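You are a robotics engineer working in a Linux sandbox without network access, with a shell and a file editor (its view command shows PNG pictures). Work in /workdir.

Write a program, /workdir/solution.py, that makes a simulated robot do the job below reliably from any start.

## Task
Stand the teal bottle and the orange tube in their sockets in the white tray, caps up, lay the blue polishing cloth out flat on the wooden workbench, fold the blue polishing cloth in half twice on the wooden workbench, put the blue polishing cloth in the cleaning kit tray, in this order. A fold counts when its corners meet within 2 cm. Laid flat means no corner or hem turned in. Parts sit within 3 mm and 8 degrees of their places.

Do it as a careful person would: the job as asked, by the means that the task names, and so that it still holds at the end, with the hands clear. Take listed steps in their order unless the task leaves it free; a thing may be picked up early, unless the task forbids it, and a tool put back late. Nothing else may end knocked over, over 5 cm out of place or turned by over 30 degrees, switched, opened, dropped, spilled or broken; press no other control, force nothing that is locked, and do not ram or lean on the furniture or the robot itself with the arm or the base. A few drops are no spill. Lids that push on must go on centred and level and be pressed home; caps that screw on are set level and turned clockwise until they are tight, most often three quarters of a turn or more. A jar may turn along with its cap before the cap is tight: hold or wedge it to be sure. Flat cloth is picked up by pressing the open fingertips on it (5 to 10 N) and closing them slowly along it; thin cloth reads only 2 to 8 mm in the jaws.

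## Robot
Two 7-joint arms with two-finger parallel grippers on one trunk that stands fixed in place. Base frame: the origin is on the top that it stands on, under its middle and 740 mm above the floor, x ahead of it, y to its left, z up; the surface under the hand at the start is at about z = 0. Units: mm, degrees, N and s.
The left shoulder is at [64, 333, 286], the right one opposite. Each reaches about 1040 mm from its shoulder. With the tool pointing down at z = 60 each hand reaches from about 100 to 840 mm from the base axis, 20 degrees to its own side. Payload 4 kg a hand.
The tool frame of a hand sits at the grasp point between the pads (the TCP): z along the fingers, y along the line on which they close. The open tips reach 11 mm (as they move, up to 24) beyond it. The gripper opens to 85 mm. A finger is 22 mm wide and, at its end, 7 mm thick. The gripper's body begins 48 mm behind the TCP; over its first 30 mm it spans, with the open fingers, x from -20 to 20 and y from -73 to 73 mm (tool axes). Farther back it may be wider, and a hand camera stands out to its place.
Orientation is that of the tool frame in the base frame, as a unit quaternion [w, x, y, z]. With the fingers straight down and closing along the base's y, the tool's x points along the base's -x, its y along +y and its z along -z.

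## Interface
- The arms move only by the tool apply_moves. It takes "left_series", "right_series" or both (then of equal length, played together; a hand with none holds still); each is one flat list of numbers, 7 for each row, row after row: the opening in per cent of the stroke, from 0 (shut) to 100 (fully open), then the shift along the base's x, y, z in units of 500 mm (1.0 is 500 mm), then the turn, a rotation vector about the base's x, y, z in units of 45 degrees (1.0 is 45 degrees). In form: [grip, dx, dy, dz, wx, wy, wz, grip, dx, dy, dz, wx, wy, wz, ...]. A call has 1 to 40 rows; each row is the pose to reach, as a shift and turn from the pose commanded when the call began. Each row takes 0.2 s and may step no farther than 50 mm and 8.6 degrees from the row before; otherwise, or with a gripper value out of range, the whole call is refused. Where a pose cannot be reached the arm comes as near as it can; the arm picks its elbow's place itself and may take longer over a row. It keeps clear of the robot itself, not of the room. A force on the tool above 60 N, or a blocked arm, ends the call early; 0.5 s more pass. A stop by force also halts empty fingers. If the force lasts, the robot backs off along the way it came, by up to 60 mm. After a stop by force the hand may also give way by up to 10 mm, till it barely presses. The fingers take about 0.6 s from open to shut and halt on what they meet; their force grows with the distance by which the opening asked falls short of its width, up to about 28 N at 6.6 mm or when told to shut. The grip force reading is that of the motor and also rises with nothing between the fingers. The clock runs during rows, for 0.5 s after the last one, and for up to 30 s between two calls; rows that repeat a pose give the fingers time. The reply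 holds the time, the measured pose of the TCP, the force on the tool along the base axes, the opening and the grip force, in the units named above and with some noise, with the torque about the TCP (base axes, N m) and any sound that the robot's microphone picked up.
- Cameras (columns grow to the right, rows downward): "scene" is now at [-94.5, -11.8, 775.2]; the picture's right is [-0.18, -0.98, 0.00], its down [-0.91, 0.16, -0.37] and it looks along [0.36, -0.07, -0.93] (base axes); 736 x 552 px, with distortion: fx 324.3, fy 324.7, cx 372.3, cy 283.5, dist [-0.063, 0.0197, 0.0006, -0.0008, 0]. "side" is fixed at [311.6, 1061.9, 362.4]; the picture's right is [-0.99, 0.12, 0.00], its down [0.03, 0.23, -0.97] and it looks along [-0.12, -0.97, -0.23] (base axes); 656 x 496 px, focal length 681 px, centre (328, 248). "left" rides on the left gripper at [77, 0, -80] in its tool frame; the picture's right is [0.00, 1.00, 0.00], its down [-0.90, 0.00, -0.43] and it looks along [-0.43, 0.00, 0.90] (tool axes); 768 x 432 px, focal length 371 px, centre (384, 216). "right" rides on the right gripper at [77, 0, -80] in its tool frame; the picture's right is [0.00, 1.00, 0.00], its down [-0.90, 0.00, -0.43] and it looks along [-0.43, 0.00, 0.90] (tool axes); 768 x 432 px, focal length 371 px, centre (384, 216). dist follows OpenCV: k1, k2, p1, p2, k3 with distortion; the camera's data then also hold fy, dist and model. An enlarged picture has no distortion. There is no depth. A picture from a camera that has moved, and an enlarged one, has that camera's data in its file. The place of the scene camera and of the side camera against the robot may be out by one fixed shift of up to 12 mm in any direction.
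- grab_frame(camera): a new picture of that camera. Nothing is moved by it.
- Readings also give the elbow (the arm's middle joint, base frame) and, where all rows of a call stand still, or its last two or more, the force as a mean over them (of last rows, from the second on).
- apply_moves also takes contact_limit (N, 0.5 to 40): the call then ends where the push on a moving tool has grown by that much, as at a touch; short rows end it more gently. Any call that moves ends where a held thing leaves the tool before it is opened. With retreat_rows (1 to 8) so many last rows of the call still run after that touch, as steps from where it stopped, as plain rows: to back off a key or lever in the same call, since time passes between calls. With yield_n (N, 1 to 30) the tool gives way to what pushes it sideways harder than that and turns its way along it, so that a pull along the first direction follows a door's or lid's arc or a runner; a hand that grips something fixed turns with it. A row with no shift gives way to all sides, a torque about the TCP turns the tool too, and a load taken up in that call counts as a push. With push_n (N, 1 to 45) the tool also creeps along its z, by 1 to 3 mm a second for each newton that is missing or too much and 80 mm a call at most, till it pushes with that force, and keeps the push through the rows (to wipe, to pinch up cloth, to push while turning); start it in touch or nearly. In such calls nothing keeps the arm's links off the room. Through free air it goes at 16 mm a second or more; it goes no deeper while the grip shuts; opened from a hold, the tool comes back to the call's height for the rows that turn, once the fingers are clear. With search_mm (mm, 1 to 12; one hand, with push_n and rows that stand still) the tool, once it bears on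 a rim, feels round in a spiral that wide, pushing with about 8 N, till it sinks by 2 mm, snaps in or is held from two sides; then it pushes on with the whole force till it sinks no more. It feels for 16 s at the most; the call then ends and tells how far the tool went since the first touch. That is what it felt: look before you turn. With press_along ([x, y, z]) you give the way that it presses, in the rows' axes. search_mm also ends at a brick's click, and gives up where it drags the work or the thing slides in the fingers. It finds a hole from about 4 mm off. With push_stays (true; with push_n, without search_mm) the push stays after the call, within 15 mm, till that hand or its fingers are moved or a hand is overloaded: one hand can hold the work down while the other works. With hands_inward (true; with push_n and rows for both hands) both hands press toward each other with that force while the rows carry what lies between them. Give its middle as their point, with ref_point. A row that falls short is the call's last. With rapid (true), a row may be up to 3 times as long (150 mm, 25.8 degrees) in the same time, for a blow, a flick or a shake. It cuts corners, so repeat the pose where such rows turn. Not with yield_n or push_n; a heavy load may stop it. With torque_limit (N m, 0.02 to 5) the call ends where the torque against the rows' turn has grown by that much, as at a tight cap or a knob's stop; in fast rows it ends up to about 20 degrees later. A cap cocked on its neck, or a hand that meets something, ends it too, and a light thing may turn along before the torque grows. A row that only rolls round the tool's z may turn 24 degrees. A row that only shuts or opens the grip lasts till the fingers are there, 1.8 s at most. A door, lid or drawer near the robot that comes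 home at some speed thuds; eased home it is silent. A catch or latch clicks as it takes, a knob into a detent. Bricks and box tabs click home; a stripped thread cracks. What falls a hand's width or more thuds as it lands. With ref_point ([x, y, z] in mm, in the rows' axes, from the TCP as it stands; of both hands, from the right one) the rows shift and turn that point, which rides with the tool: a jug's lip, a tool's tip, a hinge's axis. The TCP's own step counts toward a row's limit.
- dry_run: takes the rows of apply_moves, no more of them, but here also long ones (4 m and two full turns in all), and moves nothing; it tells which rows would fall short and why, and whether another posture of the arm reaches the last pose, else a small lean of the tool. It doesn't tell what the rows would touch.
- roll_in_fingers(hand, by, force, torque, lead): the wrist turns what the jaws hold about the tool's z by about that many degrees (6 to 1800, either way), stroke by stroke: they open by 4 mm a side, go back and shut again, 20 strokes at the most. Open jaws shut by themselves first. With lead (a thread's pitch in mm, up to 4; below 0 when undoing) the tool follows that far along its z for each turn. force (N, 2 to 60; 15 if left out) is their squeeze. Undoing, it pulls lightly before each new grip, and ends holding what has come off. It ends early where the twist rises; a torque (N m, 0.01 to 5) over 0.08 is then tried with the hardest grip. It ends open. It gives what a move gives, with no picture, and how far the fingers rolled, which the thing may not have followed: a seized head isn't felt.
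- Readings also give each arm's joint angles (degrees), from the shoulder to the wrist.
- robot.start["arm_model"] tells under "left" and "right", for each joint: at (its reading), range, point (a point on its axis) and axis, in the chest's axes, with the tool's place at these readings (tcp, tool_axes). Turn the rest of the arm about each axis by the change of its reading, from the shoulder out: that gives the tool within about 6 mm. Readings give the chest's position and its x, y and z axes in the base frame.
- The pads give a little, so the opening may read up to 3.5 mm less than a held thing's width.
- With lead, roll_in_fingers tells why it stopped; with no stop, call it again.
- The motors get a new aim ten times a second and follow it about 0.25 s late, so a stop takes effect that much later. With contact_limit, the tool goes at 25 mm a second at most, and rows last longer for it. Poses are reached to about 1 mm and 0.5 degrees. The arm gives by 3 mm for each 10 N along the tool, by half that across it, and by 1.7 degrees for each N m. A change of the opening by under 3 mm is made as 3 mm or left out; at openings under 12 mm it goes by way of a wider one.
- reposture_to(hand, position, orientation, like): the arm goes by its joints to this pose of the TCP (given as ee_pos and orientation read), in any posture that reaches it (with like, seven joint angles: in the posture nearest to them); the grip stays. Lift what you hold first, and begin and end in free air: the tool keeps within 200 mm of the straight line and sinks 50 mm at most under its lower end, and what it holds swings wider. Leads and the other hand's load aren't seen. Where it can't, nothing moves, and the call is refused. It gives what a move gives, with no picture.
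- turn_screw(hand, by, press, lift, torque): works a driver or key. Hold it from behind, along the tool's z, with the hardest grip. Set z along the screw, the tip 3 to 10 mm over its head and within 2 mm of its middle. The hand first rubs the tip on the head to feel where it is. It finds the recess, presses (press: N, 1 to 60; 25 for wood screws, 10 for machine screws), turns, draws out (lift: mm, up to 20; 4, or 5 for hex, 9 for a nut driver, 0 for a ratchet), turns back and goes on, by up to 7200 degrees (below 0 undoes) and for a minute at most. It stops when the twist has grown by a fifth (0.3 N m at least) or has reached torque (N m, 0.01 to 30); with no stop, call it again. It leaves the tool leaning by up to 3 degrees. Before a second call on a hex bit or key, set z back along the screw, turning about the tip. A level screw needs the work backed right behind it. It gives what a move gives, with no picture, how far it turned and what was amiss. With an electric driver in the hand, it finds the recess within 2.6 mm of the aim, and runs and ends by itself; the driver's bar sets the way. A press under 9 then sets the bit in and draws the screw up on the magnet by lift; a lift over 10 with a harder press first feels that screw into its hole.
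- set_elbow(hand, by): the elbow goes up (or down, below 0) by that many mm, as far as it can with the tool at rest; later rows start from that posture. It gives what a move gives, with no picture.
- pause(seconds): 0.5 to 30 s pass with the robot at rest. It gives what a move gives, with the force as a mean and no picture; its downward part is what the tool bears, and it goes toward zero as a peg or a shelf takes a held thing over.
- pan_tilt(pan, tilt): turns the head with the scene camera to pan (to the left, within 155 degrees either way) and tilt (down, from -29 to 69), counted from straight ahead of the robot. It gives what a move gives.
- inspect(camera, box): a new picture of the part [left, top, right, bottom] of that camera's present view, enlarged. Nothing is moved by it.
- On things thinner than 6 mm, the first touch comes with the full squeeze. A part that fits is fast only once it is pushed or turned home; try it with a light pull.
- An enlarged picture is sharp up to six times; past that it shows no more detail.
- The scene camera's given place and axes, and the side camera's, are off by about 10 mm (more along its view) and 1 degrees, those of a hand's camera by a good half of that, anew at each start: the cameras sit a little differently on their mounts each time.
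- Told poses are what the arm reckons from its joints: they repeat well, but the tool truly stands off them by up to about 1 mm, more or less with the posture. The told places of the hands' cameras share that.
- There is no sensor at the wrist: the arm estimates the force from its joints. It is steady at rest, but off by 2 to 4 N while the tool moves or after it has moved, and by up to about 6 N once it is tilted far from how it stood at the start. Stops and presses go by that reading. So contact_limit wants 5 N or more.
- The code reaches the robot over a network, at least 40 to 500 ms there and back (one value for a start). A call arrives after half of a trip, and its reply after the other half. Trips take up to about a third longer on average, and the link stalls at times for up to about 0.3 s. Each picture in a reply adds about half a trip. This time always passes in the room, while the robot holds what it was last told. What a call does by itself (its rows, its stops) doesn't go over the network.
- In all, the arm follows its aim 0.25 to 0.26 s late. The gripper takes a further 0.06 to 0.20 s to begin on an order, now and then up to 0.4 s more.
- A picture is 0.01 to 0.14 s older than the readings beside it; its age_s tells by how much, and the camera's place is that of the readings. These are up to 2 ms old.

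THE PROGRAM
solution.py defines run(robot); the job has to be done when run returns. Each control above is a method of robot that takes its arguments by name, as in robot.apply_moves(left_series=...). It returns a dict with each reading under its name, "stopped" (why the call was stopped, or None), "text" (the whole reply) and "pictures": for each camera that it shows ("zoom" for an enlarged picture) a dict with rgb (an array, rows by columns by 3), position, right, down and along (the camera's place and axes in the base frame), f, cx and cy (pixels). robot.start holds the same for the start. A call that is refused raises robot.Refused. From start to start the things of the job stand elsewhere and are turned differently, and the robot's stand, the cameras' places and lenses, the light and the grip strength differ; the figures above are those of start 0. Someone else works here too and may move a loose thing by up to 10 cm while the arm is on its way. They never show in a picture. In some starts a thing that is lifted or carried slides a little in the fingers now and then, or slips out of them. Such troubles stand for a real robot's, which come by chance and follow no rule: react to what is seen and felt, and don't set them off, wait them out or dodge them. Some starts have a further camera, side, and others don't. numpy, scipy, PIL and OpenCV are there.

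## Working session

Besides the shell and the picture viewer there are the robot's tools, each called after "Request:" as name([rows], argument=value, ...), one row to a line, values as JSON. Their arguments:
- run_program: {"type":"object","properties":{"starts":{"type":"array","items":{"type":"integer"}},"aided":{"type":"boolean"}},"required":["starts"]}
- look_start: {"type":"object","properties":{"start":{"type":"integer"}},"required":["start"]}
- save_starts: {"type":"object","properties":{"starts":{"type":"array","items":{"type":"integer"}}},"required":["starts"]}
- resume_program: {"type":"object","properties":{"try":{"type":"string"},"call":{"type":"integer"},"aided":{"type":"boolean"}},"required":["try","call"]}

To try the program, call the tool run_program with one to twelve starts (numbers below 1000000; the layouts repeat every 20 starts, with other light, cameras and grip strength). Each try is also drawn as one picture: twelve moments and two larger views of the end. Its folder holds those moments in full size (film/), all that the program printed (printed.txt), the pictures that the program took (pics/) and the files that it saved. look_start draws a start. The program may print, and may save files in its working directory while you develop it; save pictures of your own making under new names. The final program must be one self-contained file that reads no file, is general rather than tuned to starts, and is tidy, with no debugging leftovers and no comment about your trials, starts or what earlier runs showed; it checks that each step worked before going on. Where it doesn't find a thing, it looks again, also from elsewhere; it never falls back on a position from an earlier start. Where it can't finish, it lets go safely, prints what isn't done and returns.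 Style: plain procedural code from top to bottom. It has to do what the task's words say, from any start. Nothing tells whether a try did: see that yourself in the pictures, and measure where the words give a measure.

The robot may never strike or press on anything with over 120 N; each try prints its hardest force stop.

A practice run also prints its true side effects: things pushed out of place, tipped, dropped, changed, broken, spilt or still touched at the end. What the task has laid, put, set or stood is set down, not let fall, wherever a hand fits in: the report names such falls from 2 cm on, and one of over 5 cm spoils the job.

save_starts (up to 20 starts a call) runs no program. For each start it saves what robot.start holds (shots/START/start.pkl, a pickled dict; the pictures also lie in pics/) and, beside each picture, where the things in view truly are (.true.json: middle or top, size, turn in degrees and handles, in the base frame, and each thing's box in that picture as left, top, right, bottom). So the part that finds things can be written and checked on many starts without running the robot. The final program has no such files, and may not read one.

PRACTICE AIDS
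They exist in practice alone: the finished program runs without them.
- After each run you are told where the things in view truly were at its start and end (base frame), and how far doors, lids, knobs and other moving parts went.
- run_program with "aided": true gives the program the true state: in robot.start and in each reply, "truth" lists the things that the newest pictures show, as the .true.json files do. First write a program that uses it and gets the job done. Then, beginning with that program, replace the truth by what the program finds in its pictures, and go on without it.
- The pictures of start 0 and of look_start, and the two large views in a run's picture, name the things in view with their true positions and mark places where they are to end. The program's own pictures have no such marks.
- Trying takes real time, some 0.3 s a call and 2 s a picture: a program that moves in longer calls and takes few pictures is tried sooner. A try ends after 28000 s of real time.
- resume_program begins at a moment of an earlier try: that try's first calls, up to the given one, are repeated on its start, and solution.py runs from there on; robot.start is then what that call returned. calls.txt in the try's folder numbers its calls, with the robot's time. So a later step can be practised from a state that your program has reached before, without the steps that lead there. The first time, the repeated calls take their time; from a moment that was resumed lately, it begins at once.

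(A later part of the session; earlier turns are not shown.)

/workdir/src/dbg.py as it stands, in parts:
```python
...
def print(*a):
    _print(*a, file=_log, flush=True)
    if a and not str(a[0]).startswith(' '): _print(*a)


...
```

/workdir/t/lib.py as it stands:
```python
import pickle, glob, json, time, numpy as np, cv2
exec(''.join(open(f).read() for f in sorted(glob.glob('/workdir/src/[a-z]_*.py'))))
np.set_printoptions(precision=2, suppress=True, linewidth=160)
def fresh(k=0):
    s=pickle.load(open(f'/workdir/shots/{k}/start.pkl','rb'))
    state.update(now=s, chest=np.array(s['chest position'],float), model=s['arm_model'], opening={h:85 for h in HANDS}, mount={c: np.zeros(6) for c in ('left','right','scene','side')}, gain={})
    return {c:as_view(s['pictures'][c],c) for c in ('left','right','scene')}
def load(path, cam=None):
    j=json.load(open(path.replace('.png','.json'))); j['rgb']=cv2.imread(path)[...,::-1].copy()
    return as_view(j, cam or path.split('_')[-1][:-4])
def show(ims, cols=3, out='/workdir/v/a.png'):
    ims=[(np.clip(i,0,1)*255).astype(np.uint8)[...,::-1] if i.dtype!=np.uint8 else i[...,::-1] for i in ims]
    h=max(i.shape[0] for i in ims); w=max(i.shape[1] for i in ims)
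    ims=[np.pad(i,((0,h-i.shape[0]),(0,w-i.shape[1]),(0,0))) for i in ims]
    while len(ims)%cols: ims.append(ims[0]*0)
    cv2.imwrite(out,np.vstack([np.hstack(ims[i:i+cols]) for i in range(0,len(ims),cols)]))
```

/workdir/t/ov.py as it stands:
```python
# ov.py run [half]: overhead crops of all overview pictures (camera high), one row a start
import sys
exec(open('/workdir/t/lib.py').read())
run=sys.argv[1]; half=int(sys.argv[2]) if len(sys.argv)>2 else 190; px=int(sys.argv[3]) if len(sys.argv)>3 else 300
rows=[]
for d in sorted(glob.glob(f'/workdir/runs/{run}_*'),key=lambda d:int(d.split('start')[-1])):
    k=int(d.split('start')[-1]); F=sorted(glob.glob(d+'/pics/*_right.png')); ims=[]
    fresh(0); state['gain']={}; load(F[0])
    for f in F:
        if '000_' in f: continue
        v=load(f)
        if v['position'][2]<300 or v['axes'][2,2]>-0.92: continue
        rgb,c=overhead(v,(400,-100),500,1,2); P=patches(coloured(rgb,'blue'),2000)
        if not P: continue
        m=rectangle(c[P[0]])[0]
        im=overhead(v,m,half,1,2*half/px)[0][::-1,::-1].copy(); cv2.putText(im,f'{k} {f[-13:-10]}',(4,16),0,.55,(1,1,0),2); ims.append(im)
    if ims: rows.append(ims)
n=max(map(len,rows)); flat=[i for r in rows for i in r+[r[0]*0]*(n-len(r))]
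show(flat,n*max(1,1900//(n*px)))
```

View /workdir/v/a.png

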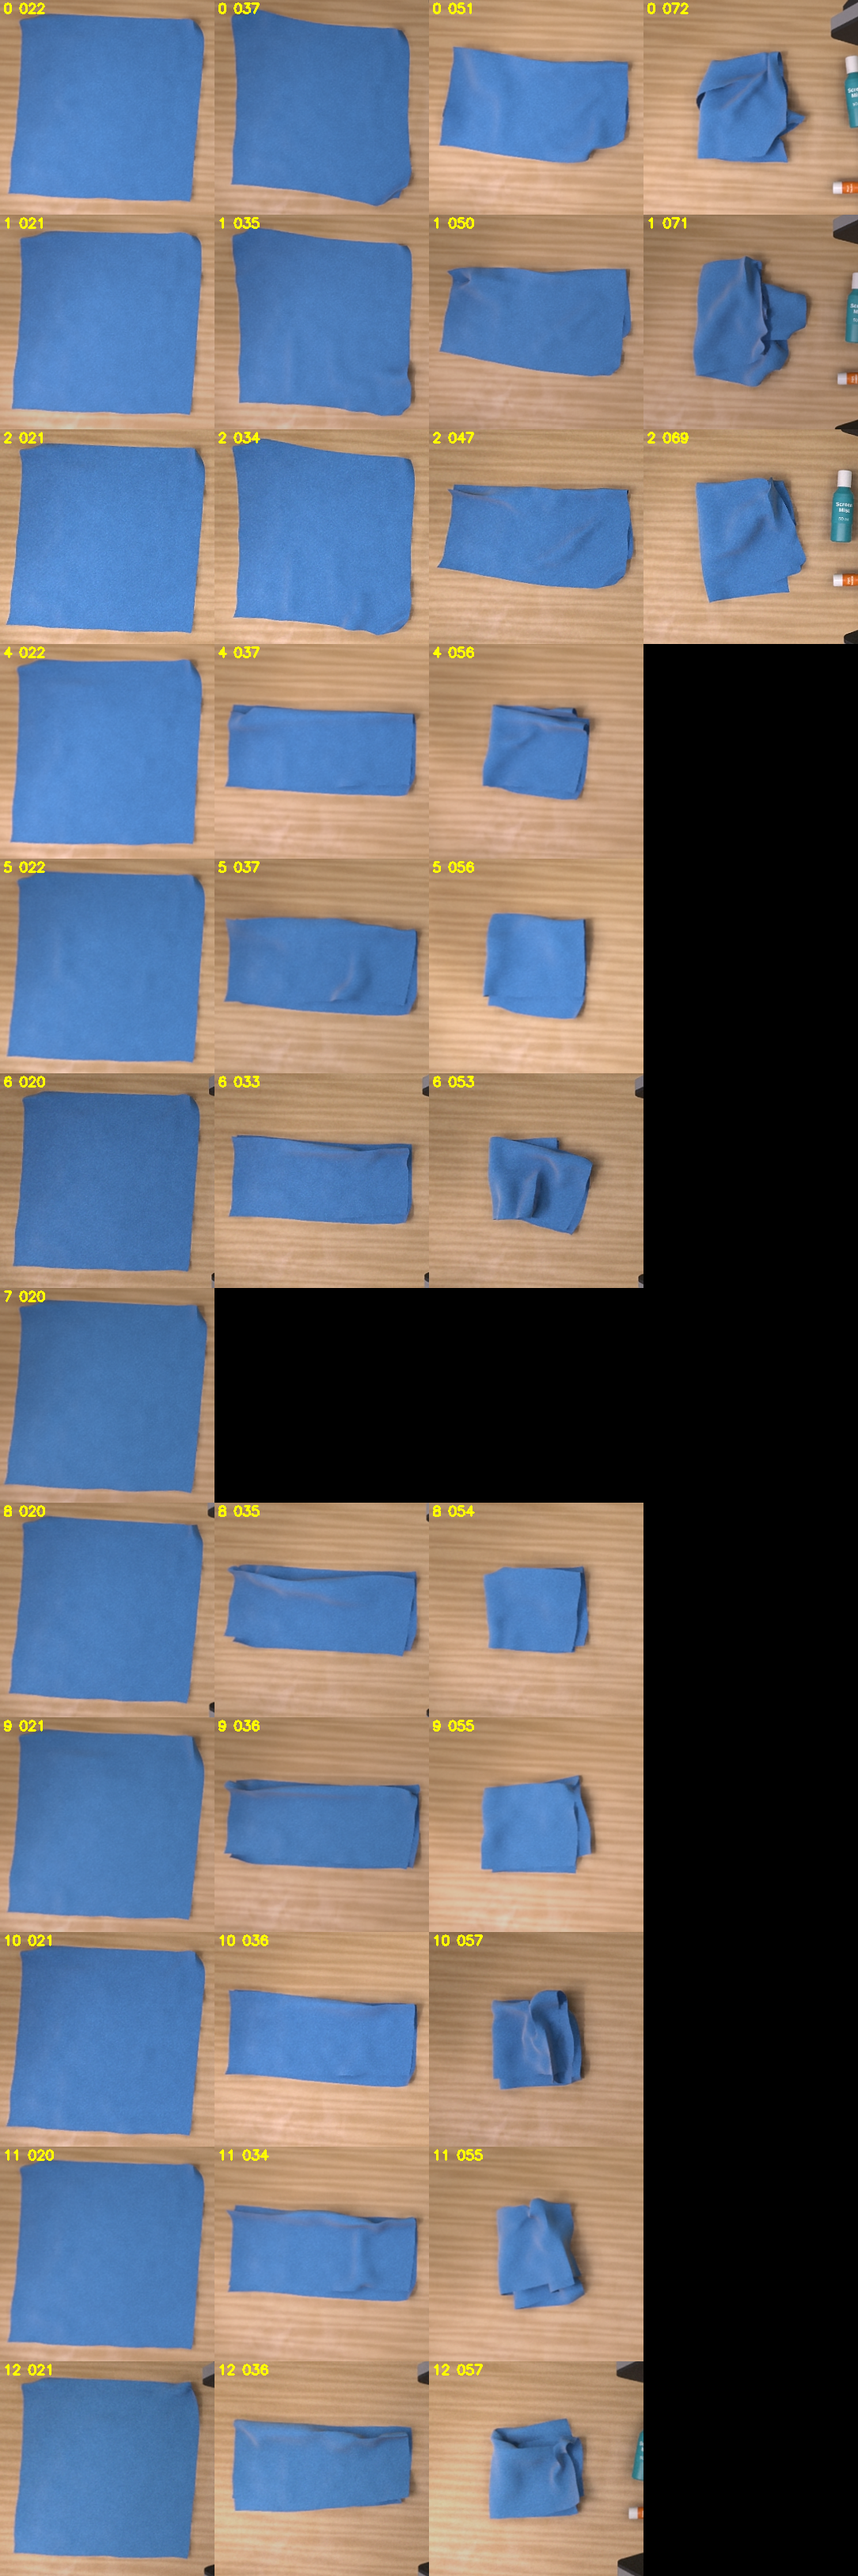

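```bash
cd /workdir && python3 t/ov.py 026 170 300 && cp v/a.png v/b.png && python3 t/ov.py 027 170 300 && python3 -c "
import cv2,numpy as np
a=cv2.imread('/workdir/v/b.png');b=cv2.imread('/workdir/v/a.png');print(a.shape,b.shape)
w=max(a.shape[1],b.shape[1]);f=lambda i:np.pad(i,((0,0),(0,w-i.shape[1]),(0,0)))
cv2.imwrite('/workdir/v/a.png',np.vstack([f(a),f(b)]))"
```

```text
(1204, 1204, 3) (602, 1806, 3)
```

View /workdir/v/a.png

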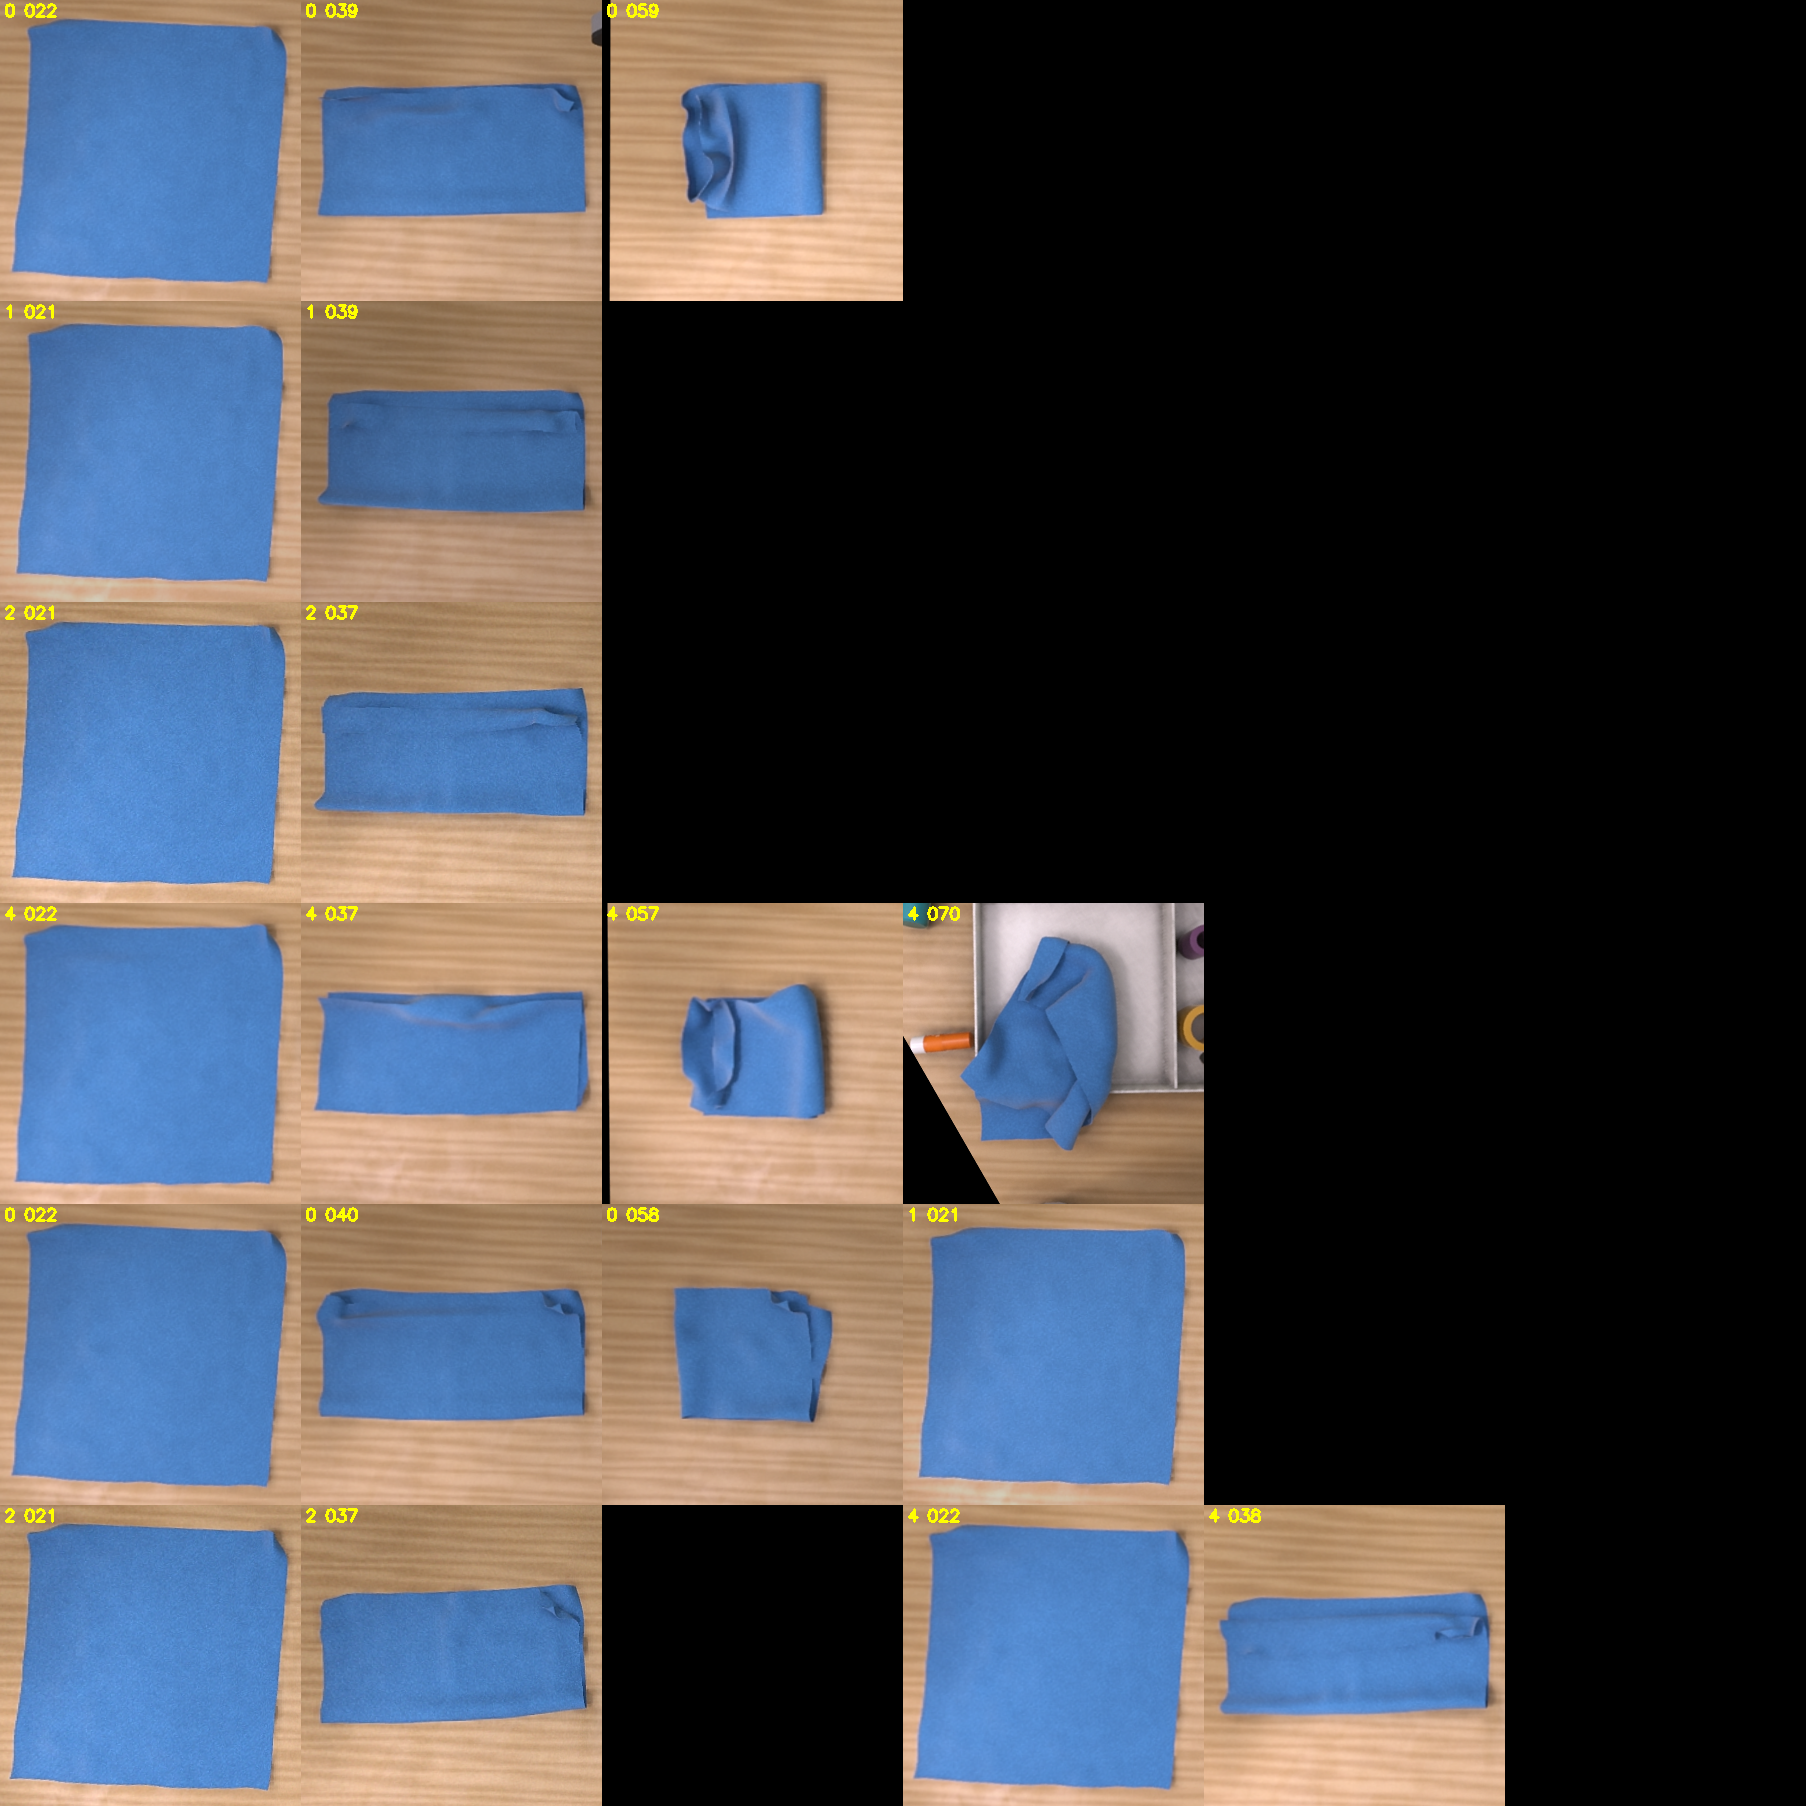

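```bash
cd /workdir && grep -n "def to_tray" -A32 t/s7.py | cut -c1-230; for d in runs/023_* runs/024_*; do echo -n "${d#runs/} "; grep -E "^V|tray|fold2|TROUBLE|held" $d/printed.txt | cut -c1-120 | tr '\n' '|'; echo; done
```

```text
105:def to_tray(Q, mode, w, inset, centre):
106-    C0 = state['true']
107-    a, b = Q[0], Q[1]
108-    al = heading(a - b); u = toward(al + 90)
109-    P = (a + b) / 2 - inset * u
110-    r = tipped(attitude(al), u, 4) if mode in 'AB' else attitude(al - 90 * (mode == 'C'))
111-    travel({'right': [tip_leg('right', at(P, 60), r, w), tip_leg('right', at(P, 14), r, w)]})
112-    p = pose('right')[0]; shift = at(u, 0) * (mode in 'BE')
113-    play({'right': [(p + shift * (w - max(o, 8)) / 2, r, o) for o in [w] * 5 + [w * .8, w * .6, w * .4, 13, 0, 0]]}, push_n=10)
114-    g = gap('right'); dragged(C0, u); look('right')
115-    tail = 128 if mode == 'C' else 153 - inset - w / 2 + 6
116-    way = np.array([1., 0]); R = attitude(-90 - 90 * (mode == 'C'))
117-    def L(x, z, a): return tip_leg('right', at(centre + x * way, z), tipped(R, way, a))
118-    mid = tip_leg('right', [300, -150, 190], attitude(-90)) if mode == 'C' else tip_leg('right', at(tip_of('right'), tail + 55), r)
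119-    if travel({'right': [tip_leg('right', at(tip_of('right'), tail + 50), r), mid, L(-160, tail + 55, 22), L(-160, tail + 18, 25)]}, speed=140): raise Trouble('slip')
120-    look('scene'); look('right'); print(g); report('hang3', way, ['right'], True)
121-    travel({'right': [L(-65, tail + 10, 25), L(tail - 110, tail * .55, 22), L(tail - 76, 16, 18)]}, speed=110)
122-    look('scene'); report('laid3', way)
123-    let_go({'right': R}, way * .3, w * .6)
124-    view_from(at(centre, 0), -60, -20, 330)
125-    report('tray', way)
126-
127-
128-ORDER = [0, 1, 2, 4, 5, 6, 7, 8, 9, 10, 11, 12]
129-
130-
131-def run(robot):
132-    begin(robot)
133-    i = ORDER.index(which())
134-    v = ((45, 45, 25)[i % 3], (72, (10, 16)[i // 6], (20, 32)[i // 3 % 2]), (('A', 72, 33), ('B', 68, 32), ('C', 66, 10), ('E', 80, 54))[i % 4])
135-    print('V', v)
136-    lower_elbows()
137-    try:
023_start0 V (45, (72, 10, 20), ('A', 72, 33))|fold2 [] along 9 0 -14 5 lat 9 5 -2 -11 = 27 z 1 3 10 1|tray [] along 5 -1 -11 7 lat 6 6 -4 -7 = 23 z 5 7 18 6|
023_start1 V (45, (72, 10, 20), ('B', 68, 32))|fold2 [] along 4 3 -14 7 lat 6 13 3 -22 = 37 z 1 10 8 1|tray [] along -6 16 -1 -9 lat 3 5 1 -10 = 30 z 5 13 21 6|
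023_start10 V (45, (72, 16, 32), ('B', 68, 32))|fold2 [] along 6 3 -10 1 lat 12 -6 -8 2 = 29 z 1 10 14 1|tray [] along -5 6 5 -5 lat 11 -2 -7 -2 = 23 z 29 14 35 28|
023_start11 V (45, (72, 16, 32), ('C', 66, 10))|fold2 [] along 14 4 -13 -5 lat 26 -4 -19 -3 = 54 z 1 10 15 1|TROUBLE slip|
023_start12 V (25, (72, 16, 32), ('E', 80, 54))|fold2 [] along 10 1 -7 -4 lat 16 11 -5 -22 = 40 z 1 7 10 1|tray [] along 14 0 -6 -8 lat 14 14 -3 -24 = 43 z 5 11 16 5|
023_start2 V (25, (72, 10, 20), ('C', 66, 10))|fold2 [] along 5 2 -7 0 lat 13 -4 -9 0 = 28 z 1 10 13 1|tray [] along 18 62 -44 -36 lat -14 54 -40 -2 = 142 z 12 8 2 1|
023_start4 V (45, (72, 10, 32), ('E', 80, 54))|fold2 [] along 14 4 -12 -6 lat 17 5 -4 -18 = 41 z 1 8 11 1|tray [] along 3 10 -5 -7 lat 14 12 -1 -24 = 40 z 5 12 19 5|
023_start5 V (45, (72, 10, 32), ('A', 72, 33))|fold2 [] along -3 11 -5 -3 lat 16 14 -13 -17 = 34 z 1 6 13 1|tray [] along -4 8 -2 -4 lat 22 9 -20 -11 = 45 z 5 11 22 8|
023_start6 V (25, (72, 10, 32), ('B', 68, 32))|fold2 [] along 28 -8 -16 -5 lat 22 0 -6 -16 = 53 z 1 8 13 1|tray [] along 12 6 -11 -8 lat 25 7 -9 -22 = 51 z 5 13 17 5|
023_start7 V (45, (72, 16, 20), ('C', 66, 10))|fold2 [] along 22 -1 -18 -2 lat 20 -3 -11 -7 = 52 z 1 10 13 1|tray [] along 86 38 -64 -61 lat 6 51 -20 -38 = 154 z 20 7 1 6|
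023_start8 V (45, (72, 16, 20), ('E', 80, 54))|fold2 [] along 10 6 -10 -6 lat 24 -5 -15 -4 = 47 z 1 11 17 1|tray [] along -4 8 0 -4 lat 19 -5 -11 -4 = 35 z 5 15 22 6|
023_start9 V (25, (72, 16, 20), ('A', 72, 33))|fold2 [] along 4 1 -9 4 lat 18 4 -14 -9 = 42 z 1 14 24 1|tray [] along -10 14 8 -12 lat 16 -8 2 -10 = 35 z 23 13 24 32|
024_start0 V ((68, 9, (0, 0), 0), (72, 14, (5, 5)), (50, 80, 10))|fold2 [] along 4 4 -11 3 lat -2 15 6 -18 = 34 z 1 9 10 1|tray [] along 19 -2 -12 -5 lat 0 10 4 -14 = 33 z 5 13 15 5|
024_start1 V ((68, 9, (0, 0), 0), (72, 14, (5, 5)), (50, 80, 15))|fold2 [] along 7 1 -9 0 lat 16 0 -13 -2 = 35 z 1 13 13 4|TROUBLE slip|
024_start10 V ((68, 9, (0, 0), 0), (56, 10, (0, 0)), (50, 80, 15))|TROUBLE slip|
024_start11 V ((68, 9, (0, 0), 0), (60, 12, (6, 6)), (36, 76, 12))|TROUBLE slip|
024_start12 V ((68, 9, (0, 0), 0), (66, 16, (6, 6)), (58, 84, 19))|TROUBLE slip|
024_start2 V ((76, 9, (-4, -4), 4.5), (72, 14, (5, 5)), (36, 76, 12))|fold2 [] along 16 5 -11 -9 lat 4 8 9 -21 = 35 z 1 8 10 1|tray [] along 15 4 -5 -15 lat 13 -3 5 -14 = 40 z 5 14 16 5|
024_start4 V ((68, 9, (0, 0), 0), (72, 14, (7, 7)), (58, 84, 19))|fold2 [] along 9 4 -9 -5 lat 8 8 0 -16 = 27 z 1 9 10 1|tray [] along -34 18 13 2 lat 22 -8 -8 -6 = 61 z 22 12 20 6|
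024_start5 V ((68, 9, (0, 0), 0), (72, 14, (7, 7)), (50, 80, 10))|TROUBLE slip|
024_start6 V ((76, 9, (-4, -4), 4.5), (72, 14, (7, 7)), (50, 80, 15))|fold2 [] along 17 0 -12 -5 lat 11 -6 -10 5 = 36 z 1 1 5 4|tray [] along 16 -8 -34 26 lat -5 6 -9 9 = 65 z 5 5 17 5|
024_start7 V ((68, 9, (0, 0), 0), (72, 14, (9, 9)), (36, 76, 12))|TROUBLE slip|
024_start8 V ((68, 9, (0, 0), 0), (72, 14, (9, 9)), (58, 84, 19))|TROUBLE slip|
024_start9 V ((76, 9, (-4, -4), 4.5), (72, 14, (9, 9)), (50, 80, 10))|TROUBLE slip|
```

```bash
cd /workdir && cat src/a_base.py src/dbg.py mk.sh t/fake4.py
```

```text
import numpy as np
import cv2
from scipy.optimize import least_squares
from scipy.spatial.transform import Rotation

UP = np.array([0.0, 0.0, 1.0])
DOWN = np.diag([-1.0, 1.0, -1.0])
HANDS = ("left", "right")
SIDE = {"left": 1.0, "right": -1.0}
STROKE = 85.0
CEILING = 555.0          # joint centres stay this low, under the wall shelf
WALL = 640.0             # and this near, clear of the wall behind the bench

READY = np.array([-89.0, 65.0, -121.0, 127.0, 52.0, 97.0, 133.0])
CAMERA = np.array([77.0, 0.0, -80.0])

WOOD = np.array([0.667, 0.529, 0.392], np.float32)
COLOURS = {              # hue range, saturation range and least value, once the bench is made WOOD
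    "teal": ((150, 198), (0.25, 1), 0.12),
    "orange": ((5, 32), (0.63, 1), 0.3),
    "blue": ((199, 250), (0.12, 1), 0.08),
    "white": ((0, 360), (0, 0.24), 0.42),
    "bright": ((0, 360), (0.27, 1), 0.08),
}

state = {}


class Trouble(Exception):
    """A step that cannot be carried on."""


# ---------------------------------------------------------------- geometry

def unit(v):
    v = np.asarray(v, float)
    return v / max(np.linalg.norm(v), 1e-9)


def turn(vector):
    return Rotation.from_rotvec(np.asarray(vector, float), degrees=True).as_matrix()


def turn_between(r0, r1):
    return Rotation.from_matrix(r1 @ r0.T).as_rotvec(degrees=True)


def heading(v):
    return np.degrees(np.arctan2(v[1], v[0]))


def toward(angle):
    return np.array([np.cos(np.radians(angle)), np.sin(np.radians(angle))])


def wrap(angle, period=360.0):
    return (angle + period / 2) % period - period / 2


def at(xy, z):
    return np.array([xy[0], xy[1], z], float)


def attitude(yaw, lean=0.0):
    """Fingers down with the camera looking toward yaw; lean swings the tips that way."""
    return turn([0, 0, yaw]) @ turn([0, -lean, 0]) @ DOWN


def tip_reach(gap):
    """How far the fingertips stand beyond the TCP at this opening."""
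    return np.sqrt(57.0 ** 2 - (gap / 2 - 6.0) ** 2) - 32.8


# -------------------------------------------------------------------- arms

def call(name, **arguments):
    reply = getattr(state["robot"], name)(**arguments)
    if "left_ee_pos" in reply:
        state["now"] = reply
    return reply


def pose(hand):
    w, x, y, z = state["now"][hand + "_orientation"]
    return np.array(state["now"][hand + "_ee_pos"], float), Rotation.from_quat([x, y, z, w]).as_matrix()


def joints(hand):
    return np.array(state["now"][hand + "_joint angles"], float)


def gap(hand):
    return state["now"][hand + "_finger_gap"]


def force(hand):
    return np.array(state["now"][hand + "_contact_force"], float)


def forward(hand, q):
    """Tool place, tool axes, joint points and joint axes for these joint angles."""
    model = state["model"][hand]
    r, t = np.eye(3), state["chest"].copy()
    points, axes = [], []
    for p, a, change in zip(np.array(model["point"]), np.array(model["axis"]), np.asarray(q) - model["at"]):
        points.append(r @ p + t)
        axes.append(r @ a)
        step = cv2.Rodrigues(a * np.radians(change))[0]
        t = t + r @ (p - step @ p)
        r = r @ step
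    return r @ model["tcp"] + t, r @ np.array(model["tool_axes"]).T, np.array(points), np.array(axes)


def follow(hand, q, goal):
    """The posture in which the arm reaches a nearby pose with the least joint motion."""
    for _ in range(2):
        p, r, points, axes = forward(hand, q)
        error = np.r_[(goal[0] - p) / 1000, cv2.Rodrigues(goal[1] @ r.T)[0].ravel()]
        jacobian = np.vstack([np.cross(axes, p - points).T / 1000, axes.T])
        q = q + np.degrees(jacobian.T @ np.linalg.solve(jacobian @ jacobian.T + 1e-5 * np.eye(6), error))
    return q


def swung(hand, q, rise):
    """The posture after the elbow has gone up by that much with the tool at rest."""
    p, r, points, _ = forward(hand, q)
    goal = points[3, 2] + rise
    for _ in range(12):
        _, _, points, axes = forward(hand, q)
        free = np.linalg.svd(np.vstack([np.cross(axes, p - points).T / 1000, axes.T]))[2][-1]
        slope = forward(hand, q + free)[2][3, 2] - points[3, 2]
        if abs(goal - points[3, 2]) < 3 or abs(slope) < 0.2:
            break
        q = follow(hand, q + free * np.clip((goal - points[3, 2]) / slope, -12, 12), (p, r))
    return q


def room(hand, q):
    """A posture's margin, in about degrees, to joint stops, the shelf, the wall and the bench."""
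    limits = np.array(state["model"][hand]["range"])
    points = forward(hand, q)[2]
    margins = [(q - limits[:, 0]).min() - 3, (limits[:, 1] - q).min() - 3, (points[3, 2] - 200) / 4]
    for x, _, z in points[[3, 5]]:
        margins += [max(CEILING - z, 190 - x) / 4, (WALL - x) / 4]
    return min(margins)


def best_elbow(hand, q, poses):
    """The elbow shift after which the arm gets farthest along these poses, and its postures that far."""
    least = min(0.0, room(hand, q) - 1)
    best = (0, [])
    for rise in (0, -50, 50, -100, 100, -150, 150):
        posture, postures = swung(hand, q, rise), []
        if room(hand, posture) < least:
            continue
        for goal in poses:
            posture = follow(hand, posture, goal)
            if room(hand, posture) < least:
                break
            postures.append(posture)
        if len(postures) > len(best[1]):
            best = (rise, postures)
        if len(postures) == len(poses):
            break
    return best


def end_posture(hand, route):
    """The posture in which the arm would end this route, or None if it has no way along it."""
    q = joints(hand)
    poses = steps({hand: pose(hand)}, {hand: route}, 220.0)[hand]
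    while poses:
        postures = best_elbow(hand, q, poses)[1]
        if not postures:
            return None
        q, poses = postures[-1], poses[len(postures):]
    return q


def steps(starts, routes, speed):
    """Cuts the legs (place, axes, opening) of each hand's route into rows of equal count."""
    rows = {hand: [] for hand in routes}
    last = dict(starts)
    for leg in range(len(next(iter(routes.values())))):
        count = 1
        for hand, route in routes.items():
            (p0, r0), (p1, r1) = last[hand][:2], route[leg][:2]
            count = max(count, np.linalg.norm(p1 - p0) / (speed * 0.2), np.linalg.norm(turn_between(r0, r1)) / 8.0)
        count = int(np.ceil(count))
        for hand, route in routes.items():
            (p0, r0), (p1, r1, opening) = last[hand][:2], route[leg]
            spin = turn_between(r0, r1)
            for share in np.arange(1, count + 1) / count:
                rows[hand].append((p0 + share * (p1 - p0), turn(share * spin) @ r0, opening))
            last[hand] = route[leg]
    return rows


def play(rows, **options):
    """Sends rows of (place, axes, opening in mm) for one or both hands."""
    base = {hand: pose(hand) for hand in rows}
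    total = len(next(iter(rows.values())))
    done = 0
    while done < total:
        count = min(40, total - done)
        for hand in rows:
            for i in range(1, count):
                if np.linalg.norm(turn_between(base[hand][1], rows[hand][done + i][1])) > 120:
                    count = i
                    break
        series = {}
        for hand in rows:
            flat = []
            for p, r, opening in rows[hand][done:done + count]:
                flat += [np.clip(100 * opening / STROKE, 0, 100), *((p - base[hand][0]) / 500),
                         *(turn_between(base[hand][1], r) / 45)]
            series[hand + "_series"] = [float(v) for v in flat]
            base[hand] = rows[hand][done + count - 1][:2]
            state["opening"][hand] = rows[hand][done + count - 1][2]
        reply = call("apply_moves", **series, **options)
        trace(reply, list(rows), {h: rows[h][done + count - 1] for h in rows}) #DBG
        if reply["stopped"]:
            return reply["stopped"]
        done += count
    return None


def leg(hand, p, r=None, opening=None):
    return (np.asarray(p, float), pose(hand)[1] if r is None else r,
            state["opening"][hand] if opening is None else opening)


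def travel(routes, speed=220.0, **options):
    """Takes one or both hands along their legs, moving an elbow where it would be in the way."""
    rows = steps({hand: pose(hand) for hand in routes}, routes, speed)
    while any(rows.values()):
        plans = {hand: best_elbow(hand, joints(hand), rows[hand]) for hand in rows}
        count = min(len(postures) for _, postures in plans.values())
        if count == 0:
            raise Trouble("an arm has no way to its next pose")
        for hand, (rise, _) in plans.items():
            if rise:
                print('  elbow', hand, rise, count, len(rows[hand])) #DBG
                call("set_elbow", hand=hand, by=float(rise))
        stopped = play({hand: rows[hand][:count] for hand in rows}, **options)
        if stopped:
            return stopped
        rows = {hand: rows[hand][count:] for hand in rows}
    return None


def move(hand, p, r=None, opening=None, speed=220.0, **options):
    return travel({hand: [leg(hand, p, r, opening)]}, speed, **options)


def yaw_of(hand):
    """The hand's yaw, counted through whole turns as its wrist has rolled."""
    yaw = heading(pose(hand)[1][:, 1]) - 90
    rolled = SIDE[hand] * (88 - joints(hand)[6])
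    return rolled + wrap(yaw - rolled)


def swing(hand, p, yaw, lean, opening=STROKE):
    """Takes a hand to a pose high over the bench, turning it the way that its wrist allows."""
    start, now = pose(hand)[0], yaw_of(hand)
    route = []
    if abs(yaw - now) > 100:
        route.append(leg(hand, at((start + p) / 2, max(start[2], p[2], 170)), attitude((now + yaw) / 2), opening))
    elif np.linalg.norm((p - start)[:2]) > 120 and min(start[2], p[2]) < 170:
        route.append(leg(hand, at((start + p) / 2, 200), attitude((now + yaw) / 2, lean), opening))
    return travel({hand: route + [leg(hand, p, attitude(yaw, lean), opening)]})


def set_fingers(hand, opening):
    p, r = pose(hand)
    return play({hand: [(p, r, opening)]})


def reposture(hand, q):
    p, r, _, _ = forward(hand, q)
    x, y, z, w = Rotation.from_matrix(r).as_quat()
    reply = call("reposture_to", hand=hand, position=p.tolist(), orientation=[w, x, y, z], like=[float(v) for v in q])
    trace(reply, [hand]) #DBG


def lower_elbows():
    """Draws both hands out from under the shelf and swings the elbows out and down."""
    starts = {hand: pose(hand) for hand in HANDS}

    def wrist_roll(hand, route):
        q = joints(hand)
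        for row in steps(starts, {hand: route}, 200.0)[hand]:
            q = follow(hand, q, row)
        return abs(q[6])

    routes = {}
    for hand in HANDS:
        options = [[(np.array([230.0, SIDE[hand] * 520, 200.0]), attitude(SIDE[hand] * yaw), STROKE)]
                   for yaw in (0, 40, 80)]
        routes[hand] = min(options, key=lambda route: wrist_roll(hand, route))
    play(steps(starts, routes, 200.0))
    for hand in HANDS:
        reposture(hand, (joints(hand) + READY) / 2)
        reposture(hand, READY)




_print = print
_log = open('log.txt', 'w')
def print(*a):
    _print(*a, file=_log, flush=True)
    if a and not str(a[0]).startswith(' '): _print(*a)


def trace(reply, hands, goals={}):
    for h, g in goals.items():
        e = np.linalg.norm(pose(h)[0] - g[0]); a = np.linalg.norm(turn_between(pose(h)[1], g[1]))
        if (e > 12 or a > 4) and not reply['stopped']: print('  SHORT', h, round(e), round(a), np.round(joints(h)), reply['text'].splitlines()[-1][:200])
    print('  t%.0f' % reply['time'], *['%s p%s g%.1f F%s el%d' % (h[0], np.round(reply[h+'_ee_pos']).astype(int), reply[h+'_finger_gap'], np.round(reply[h+'_contact_force']).astype(int), reply[h+'_elbow'][2]) for h in hands], reply['stopped'] or '', *[k for k in reply if 'leant' in k or 'sound' in k or 'heard' in k or 'short' in k])


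def begin(robot):
    s = robot.start
    state.update(robot=robot, now=s, chest=np.array(s['chest position'], float),
                 opening={h: (0.0 if s[h+'_finger_force'] > 5 else s[h+'_finger_gap']) for h in HANDS})
    state['model'] = s.get('arm_model') or ARM_MODEL
    state.update(mount={c: np.zeros(6) for c in ('left', 'right', 'scene', 'side')}, gain={})
    for c, pic in s.get('pictures', {}).items():
        if c in ('left', 'right', 'scene'): as_view(pic, c)


ARM_MODEL = {'left': {'at': [54.74, -13.31, 27.25, 111.75, 6.13, 80.2, 150.78], 'range': [[-175.0, 175.0], [-126.0, 126.0], [-175.0, 175.0], [2.0, 145.0], [-175.0, 175.0], [-117.0, 117.0], [-175.0, 175.0]], 'point': [[60.0, 330.0, -128.3], [64.4, 333.1, 0.0], [41.6, 376.3, 204.8], [10.7, 410.3, 410.2], [187.0, 304.6, 375.3], [278.1, 253.5, 357.2], [277.9, 253.4, 189.8]], 'axis': [[0.0, 0.0, -1.0], [0.8165, 0.5773, 0.0], [-0.1329, 0.1879, 0.9732], [0.4687, 0.8771, -0.1054], [0.8604, -0.4802, -0.1706], [0.4874, 0.8732, -0.0002], [-0.0004, 0.0, -1.0]], 'slides': [False, False, False, False, False, False, False], 'tcp': [277.9, 253.4, 47.7], 'tool_axes': [[-1.0, -0.001, 0.0004], [-0.001, 1.0, 0.0], [-0.0004, 0.0, -1.0]]}, 'right': {'at': [8.71, 26.6, -30.59, 93.29, 14.6, 64.1, 136.92], 'range': [[-175.0, 175.0], [-126.0, 126.0], [-175.0, 175.0], [2.0, 145.0], [-175.0, 175.0], [-117.0, 117.0], [-175.0, 175.0]], 'point': [[60.0, -330.0, -128.3], [60.8, -335.3, 0.0], [154.9, -327.3, 188.2], [244.3, -308.1, 377.7], [377.6, -175.0, 288.3], [447.1, -109.7, 242.1], [447.0, -109.4, 74.7]], 'axis': [[0.0, 0.0, 1.0], [-0.1515, 0.9885, 0.0], [-0.4425, -0.0678, -0.8942], [-0.5802, 0.782, 0.2278], [-0.6573, -0.6147, 0.436], [-0.6827, 0.7307, 0.001], [0.0, -0.0014, 1.0]], 'slides': [False, False, False, False, False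, False, False], 'tcp': [447.0, -109.2, -67.4], 'tool_axes': [[-1.0, 0.0005, 0.0], [0.0005, 1.0, 0.0014], [0.0, 0.0014, -1.0]]}}


STARTS = {(447.1, 277.9): 0, (452.4, 453.1): 1, (459.5, 485.6): 2, (375.7, 451.9): 3, (452.2, 422.3): 4, (450.1, 402.2): 5, (458.1, 466.6): 6, (453.3, 301.3): 7, (455.9, 416.0): 8, (451.4, 491.3): 9, (455.4, 495.7): 10, (449.1, 452.9): 11, (374.7, 456.7): 12, (375.4, 511.6): 13, (373.0, 452.8): 14, (457.7, 450.5): 15, (375.9, 459.7): 16, (361.8, 403.1): 17, (454.5, 472.7): 18, (370.9, 459.3): 19}


def which():
    s = state['robot'].start
    return min(STARTS.items(), key=lambda kv: abs(kv[0][0] - s['right_ee_pos'][0]) + abs(kv[0][1] - s['left_ee_pos'][0]))[1]


_call = call
def call(name, **arguments):
    reply = _call(name, **arguments)
    if name == 'grab_frame':
        for c in reply.get('truth', []):
            if c['name'] == 'blue polishing cloth':
                state['true'] = np.array(c['own_corners'], float)
                print('  TRUTH', np.round(c['own_corners']).astype(int).tolist(), 'open', c['lies_open'], 'top', c['top_z'])
    return reply
#!/bin/bash
cd /workdir; cat src/[a-z]_*.py src/dbg.py "$1" > solution.py; python3 -c "import ast;ast.parse(open('solution.py').read())"
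import sys; sys.path.insert(0,'/workdir/t')
from fake import *
def sq(x0,x1,y0,y1): return np.array([[x1,y1],[x0,y1],[x0,y0],[x1,y0]],float)
Qs=[sq(280,570,-112,175),sq(335,480,-110,180),sq(335,480,35,180),sq(335,480,35,180)]
Ts=[[[296,189,0],[281,-99,0],[563,-111,0],[573,156,0]],[[342,185,8],[327,-104,8],[335,-111,12],[346,172,4]],[[340,180,0]]*4,[[340,180,0]]*4]
if int(sys.argv[1])<3: Qs.insert(0,Qs[0]); Ts.insert(0,Ts[0])
G['see_cloth']=lambda v:0
f=Fake(int(sys.argv[1]),[[[296,162,13],[351,89,1],[385,-76,1],[431,176,1]]]*2)
def quad(o):
    f.truths=[Ts.pop(0)]; G['state']['true']=np.array(f.truths[0],float); return Qs.pop(0)
G['quadrilateral']=quad
G['state']['shift']=0
_f=G.get("fold2z")
if _f:
    def g(Q,end,*a):
        c=[[335,-95,0]]*4 if end=="R" else [[335,165,0]]*4
        _l=G["look"]; n=[0]
        def lk(cam):
            n[0]+=1
            if n[0]==2: f.truths=[c]
            return _l(cam)
        G["look"]=lk
        return _f(Q,end,*a)
    G["fold2z"]=g
G['run'](f)
print({h:np.round(G["joints"](h)).tolist() for h in G["HANDS"]})
```

```bash
cd /workdir && grep -E "^  t" runs/029_start4/log.txt | cut -c1-150 | sed -n '5,32p'; python3 -c "
import numpy as np
for g in (0,3,10,30,60,85): print(g, np.sqrt(57**2-(g/2-6)**2)-32.8)"; cat t/fake.py | head -60
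```

```text
  t27 r p[ 261 -479  201] g85.3 F[ 0 -1  1] el468 
  t33 l p[425 171  27] g54.4 F[1 0 2] el385 r p[384 -65  27] g54.0 F[0 0 2] el454 
  t41 l p[426 171  26] g2.5 F[ 1 -1  8] el384 r p[384 -65  25] g1.4 F[ 0 -1  7] el455 
  t45 l p[214 146 297] g2.5 F[1 0 0] el493 r p[ 213 -101  298] g1.4 F[ 1  1 -1] el477 
  t50 l p[545 145  47] g2.5 F[1 1 1] el375 r p[551 -99  48] g1.4 F[0 0 0] el369 
  t52 l p[545 145  47] g40.3 F[1 0 1] el375 r p[551 -99  48] g39.6 F[0 0 0] el369 
  t53 l p[546 145  81] g40.3 F[1 0 0] el398 r p[550 -99  80] g39.6 F[ 0 -1  1] el387 
  t57 r p[ 430 -178  316] g85.0 F[ 0 -1  2] el506 l p[330 350 179] g85.3 F[ 0 -1 -1] el535 
  t64 l p[434 157  21] g76.3 F[0 1 0] el478 r p[ 420 -103   21] g76.0 F[0 0 2] el464 
  t72 l p[435 156  26] g3.2 F[1 0 9] el483 r p[ 421 -102   26] g9.7 F[-1 -1 10] el469 
  t77 l p[252 162 151] g2.9 F[1 1 1] el511 r p[ 239 -101  152] g3.2 F[0 1 0] el534 
  t81 l p[459 156  30] g3.2 F[-1  0  1] el395 r p[ 446 -103   30] g3.6 F[-1  0  2] el416 
  t82 l p[459 156  30] g29.9 F[-1  0  1] el395 r p[ 446 -103   30] g30.2 F[0 0 0] el416 
  t84 l p[484 155 110] g29.9 F[0 0 0] el474 r p[ 470 -104  110] g30.2 F[ 1 -1  1] el501 
  t86 r p[ 391 -178  316] g85.0 F[ 1 -1  0] el465 l p[330 351 179] g85.3 F[-1  0 -1] el449 
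  t92 l p[436 262 154] g85.3 F[0 0 1] el537 r p[ 337 -109  186] g85.0 F[ 0 -1  0] el498 
  t94 l p[451 249 151] g85.3 F[0 1 0] el549 r p[ 330 -100  169] g85.0 F[ 1 -1  1] el502 
  t96 l p[444  28  25] g66.2 F[0 0 0] el470 r p[353  30  26] g65.9 F[ 0 -2  2] el402 
  t105 l p[445  27  27] g11.2 F[ 2  0 10] el474 r p[354  30  26] g3.2 F[0 0 9] el405 
  t108 l p[439 -99 144] g10.8 F[1 1 0] el487 r p[347 -98 145] g3.2 F[ 2 -1  0] el504 
  t112 l p[448 111  30] g10.8 F[0 1 0] el453 r p[356 113  30] g3.2 F[ 0 -2  2] el398 
  t114 r p[356 113  30] g33.8 F[ 0 -2  3] el400 l p[449 111  31] g33.5 F[0 0 2] el454 
  t116 r p[356 137 109] g34.6 F[ 0 -2  2] el468 l p[450 137 109] g33.5 F[0 1 0] el534 
  t118 l p[450 299 151] g33.5 F[1 1 2] el510 
  t122 r p[ 390 -178  316] g85.0 F[0 0 2] el505 l p[331 350 180] g85.3 F[1 1 0] el438 
0 23.883330883073555
3 24.022090774627436
10 24.19122739510003
30 23.484989117881156
60 18.90106381884226
85 10.980703511935488
"""kinematics-only stand-in robot: checks postures of solution.py offline"""
import sys,pickle,numpy as np
from scipy.spatial.transform import Rotation
G={}; exec(open('/workdir/solution.py').read(),G)
class Fake:
    class Refused(Exception): pass
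    def __init__(s,k,truths):
        s.start=pickle.load(open(f'/workdir/shots/{k}/start.pkl','rb')); s.now=dict(s.start); s.truths=truths; s.t=0
    def setq(s,h,q):
        p,r,P,A=G['forward'](h,q); x,y,z,w=Rotation.from_matrix(r).as_quat()
        s.now.update({h+'_joint angles':q,h+'_ee_pos':p,h+'_orientation':[w,x,y,z],h+'_elbow':P[3]})
    def rep(s,dt): s.t+=dt; s.now['time']=s.t; s.now['stopped']=None; s.now['text']=''; return dict(s.now)
    def apply_moves(s,**kw):
        for h in G['HANDS']:
            if h+'_series' in kw:
                rows=np.array(kw[h+'_series']).reshape(-1,7); p,r=G['pose'](h); q=G['joints'](h)
                last=np.zeros(7)
                for x in rows:
                    assert np.linalg.norm(x[1:4]-last[1:4])*500<=50 and np.linalg.norm(G['turn_between'](G['turn'](last[4:]*45),G['turn'](x[4:]*45)))<=8.6,'step'
                    last=x; q=G['follow'](h,q,(p+x[1:4]*500,G['turn'](x[4:]*45)@r))
                s.setq(h,q); s.now[h+'_finger_gap']=max(2.3,rows[-1,0]*.85)
        return s.rep(len(rows)*.2+.8)
    def set_elbow(s,hand,by): s.setq(hand,G['swung'](hand,G['joints'](hand),by)); return s.rep(2)
    def reposture_to(s,hand,like,**k): s.setq(hand,np.array(like)); return s.rep(4)
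    def pause(s,seconds): return s.rep(seconds)
    def grab_frame(s,camera):
        c=s.truths[0] if camera!='scene' or len(s.truths)==1 else s.truths.pop(0)
        return {'pictures':{camera:s.start['pictures'][camera]},'truth':[{'name':'blue polishing cloth','own_corners':c,'lies_open':0,'top_z':0}]}
if __name__=='__main__':
    G['run'](Fake(int(sys.argv[1]) if len(sys.argv)>1 else 0,[[[296,162,13],[351,89,1],[385,-76,1],[431,176,1]],[[260,170,0],[260,-130,0],[560,-130,0],[560,170,0]],[[490,170,0],[490,-130,0],[490,-130,0],[490,170,0]]]))
```

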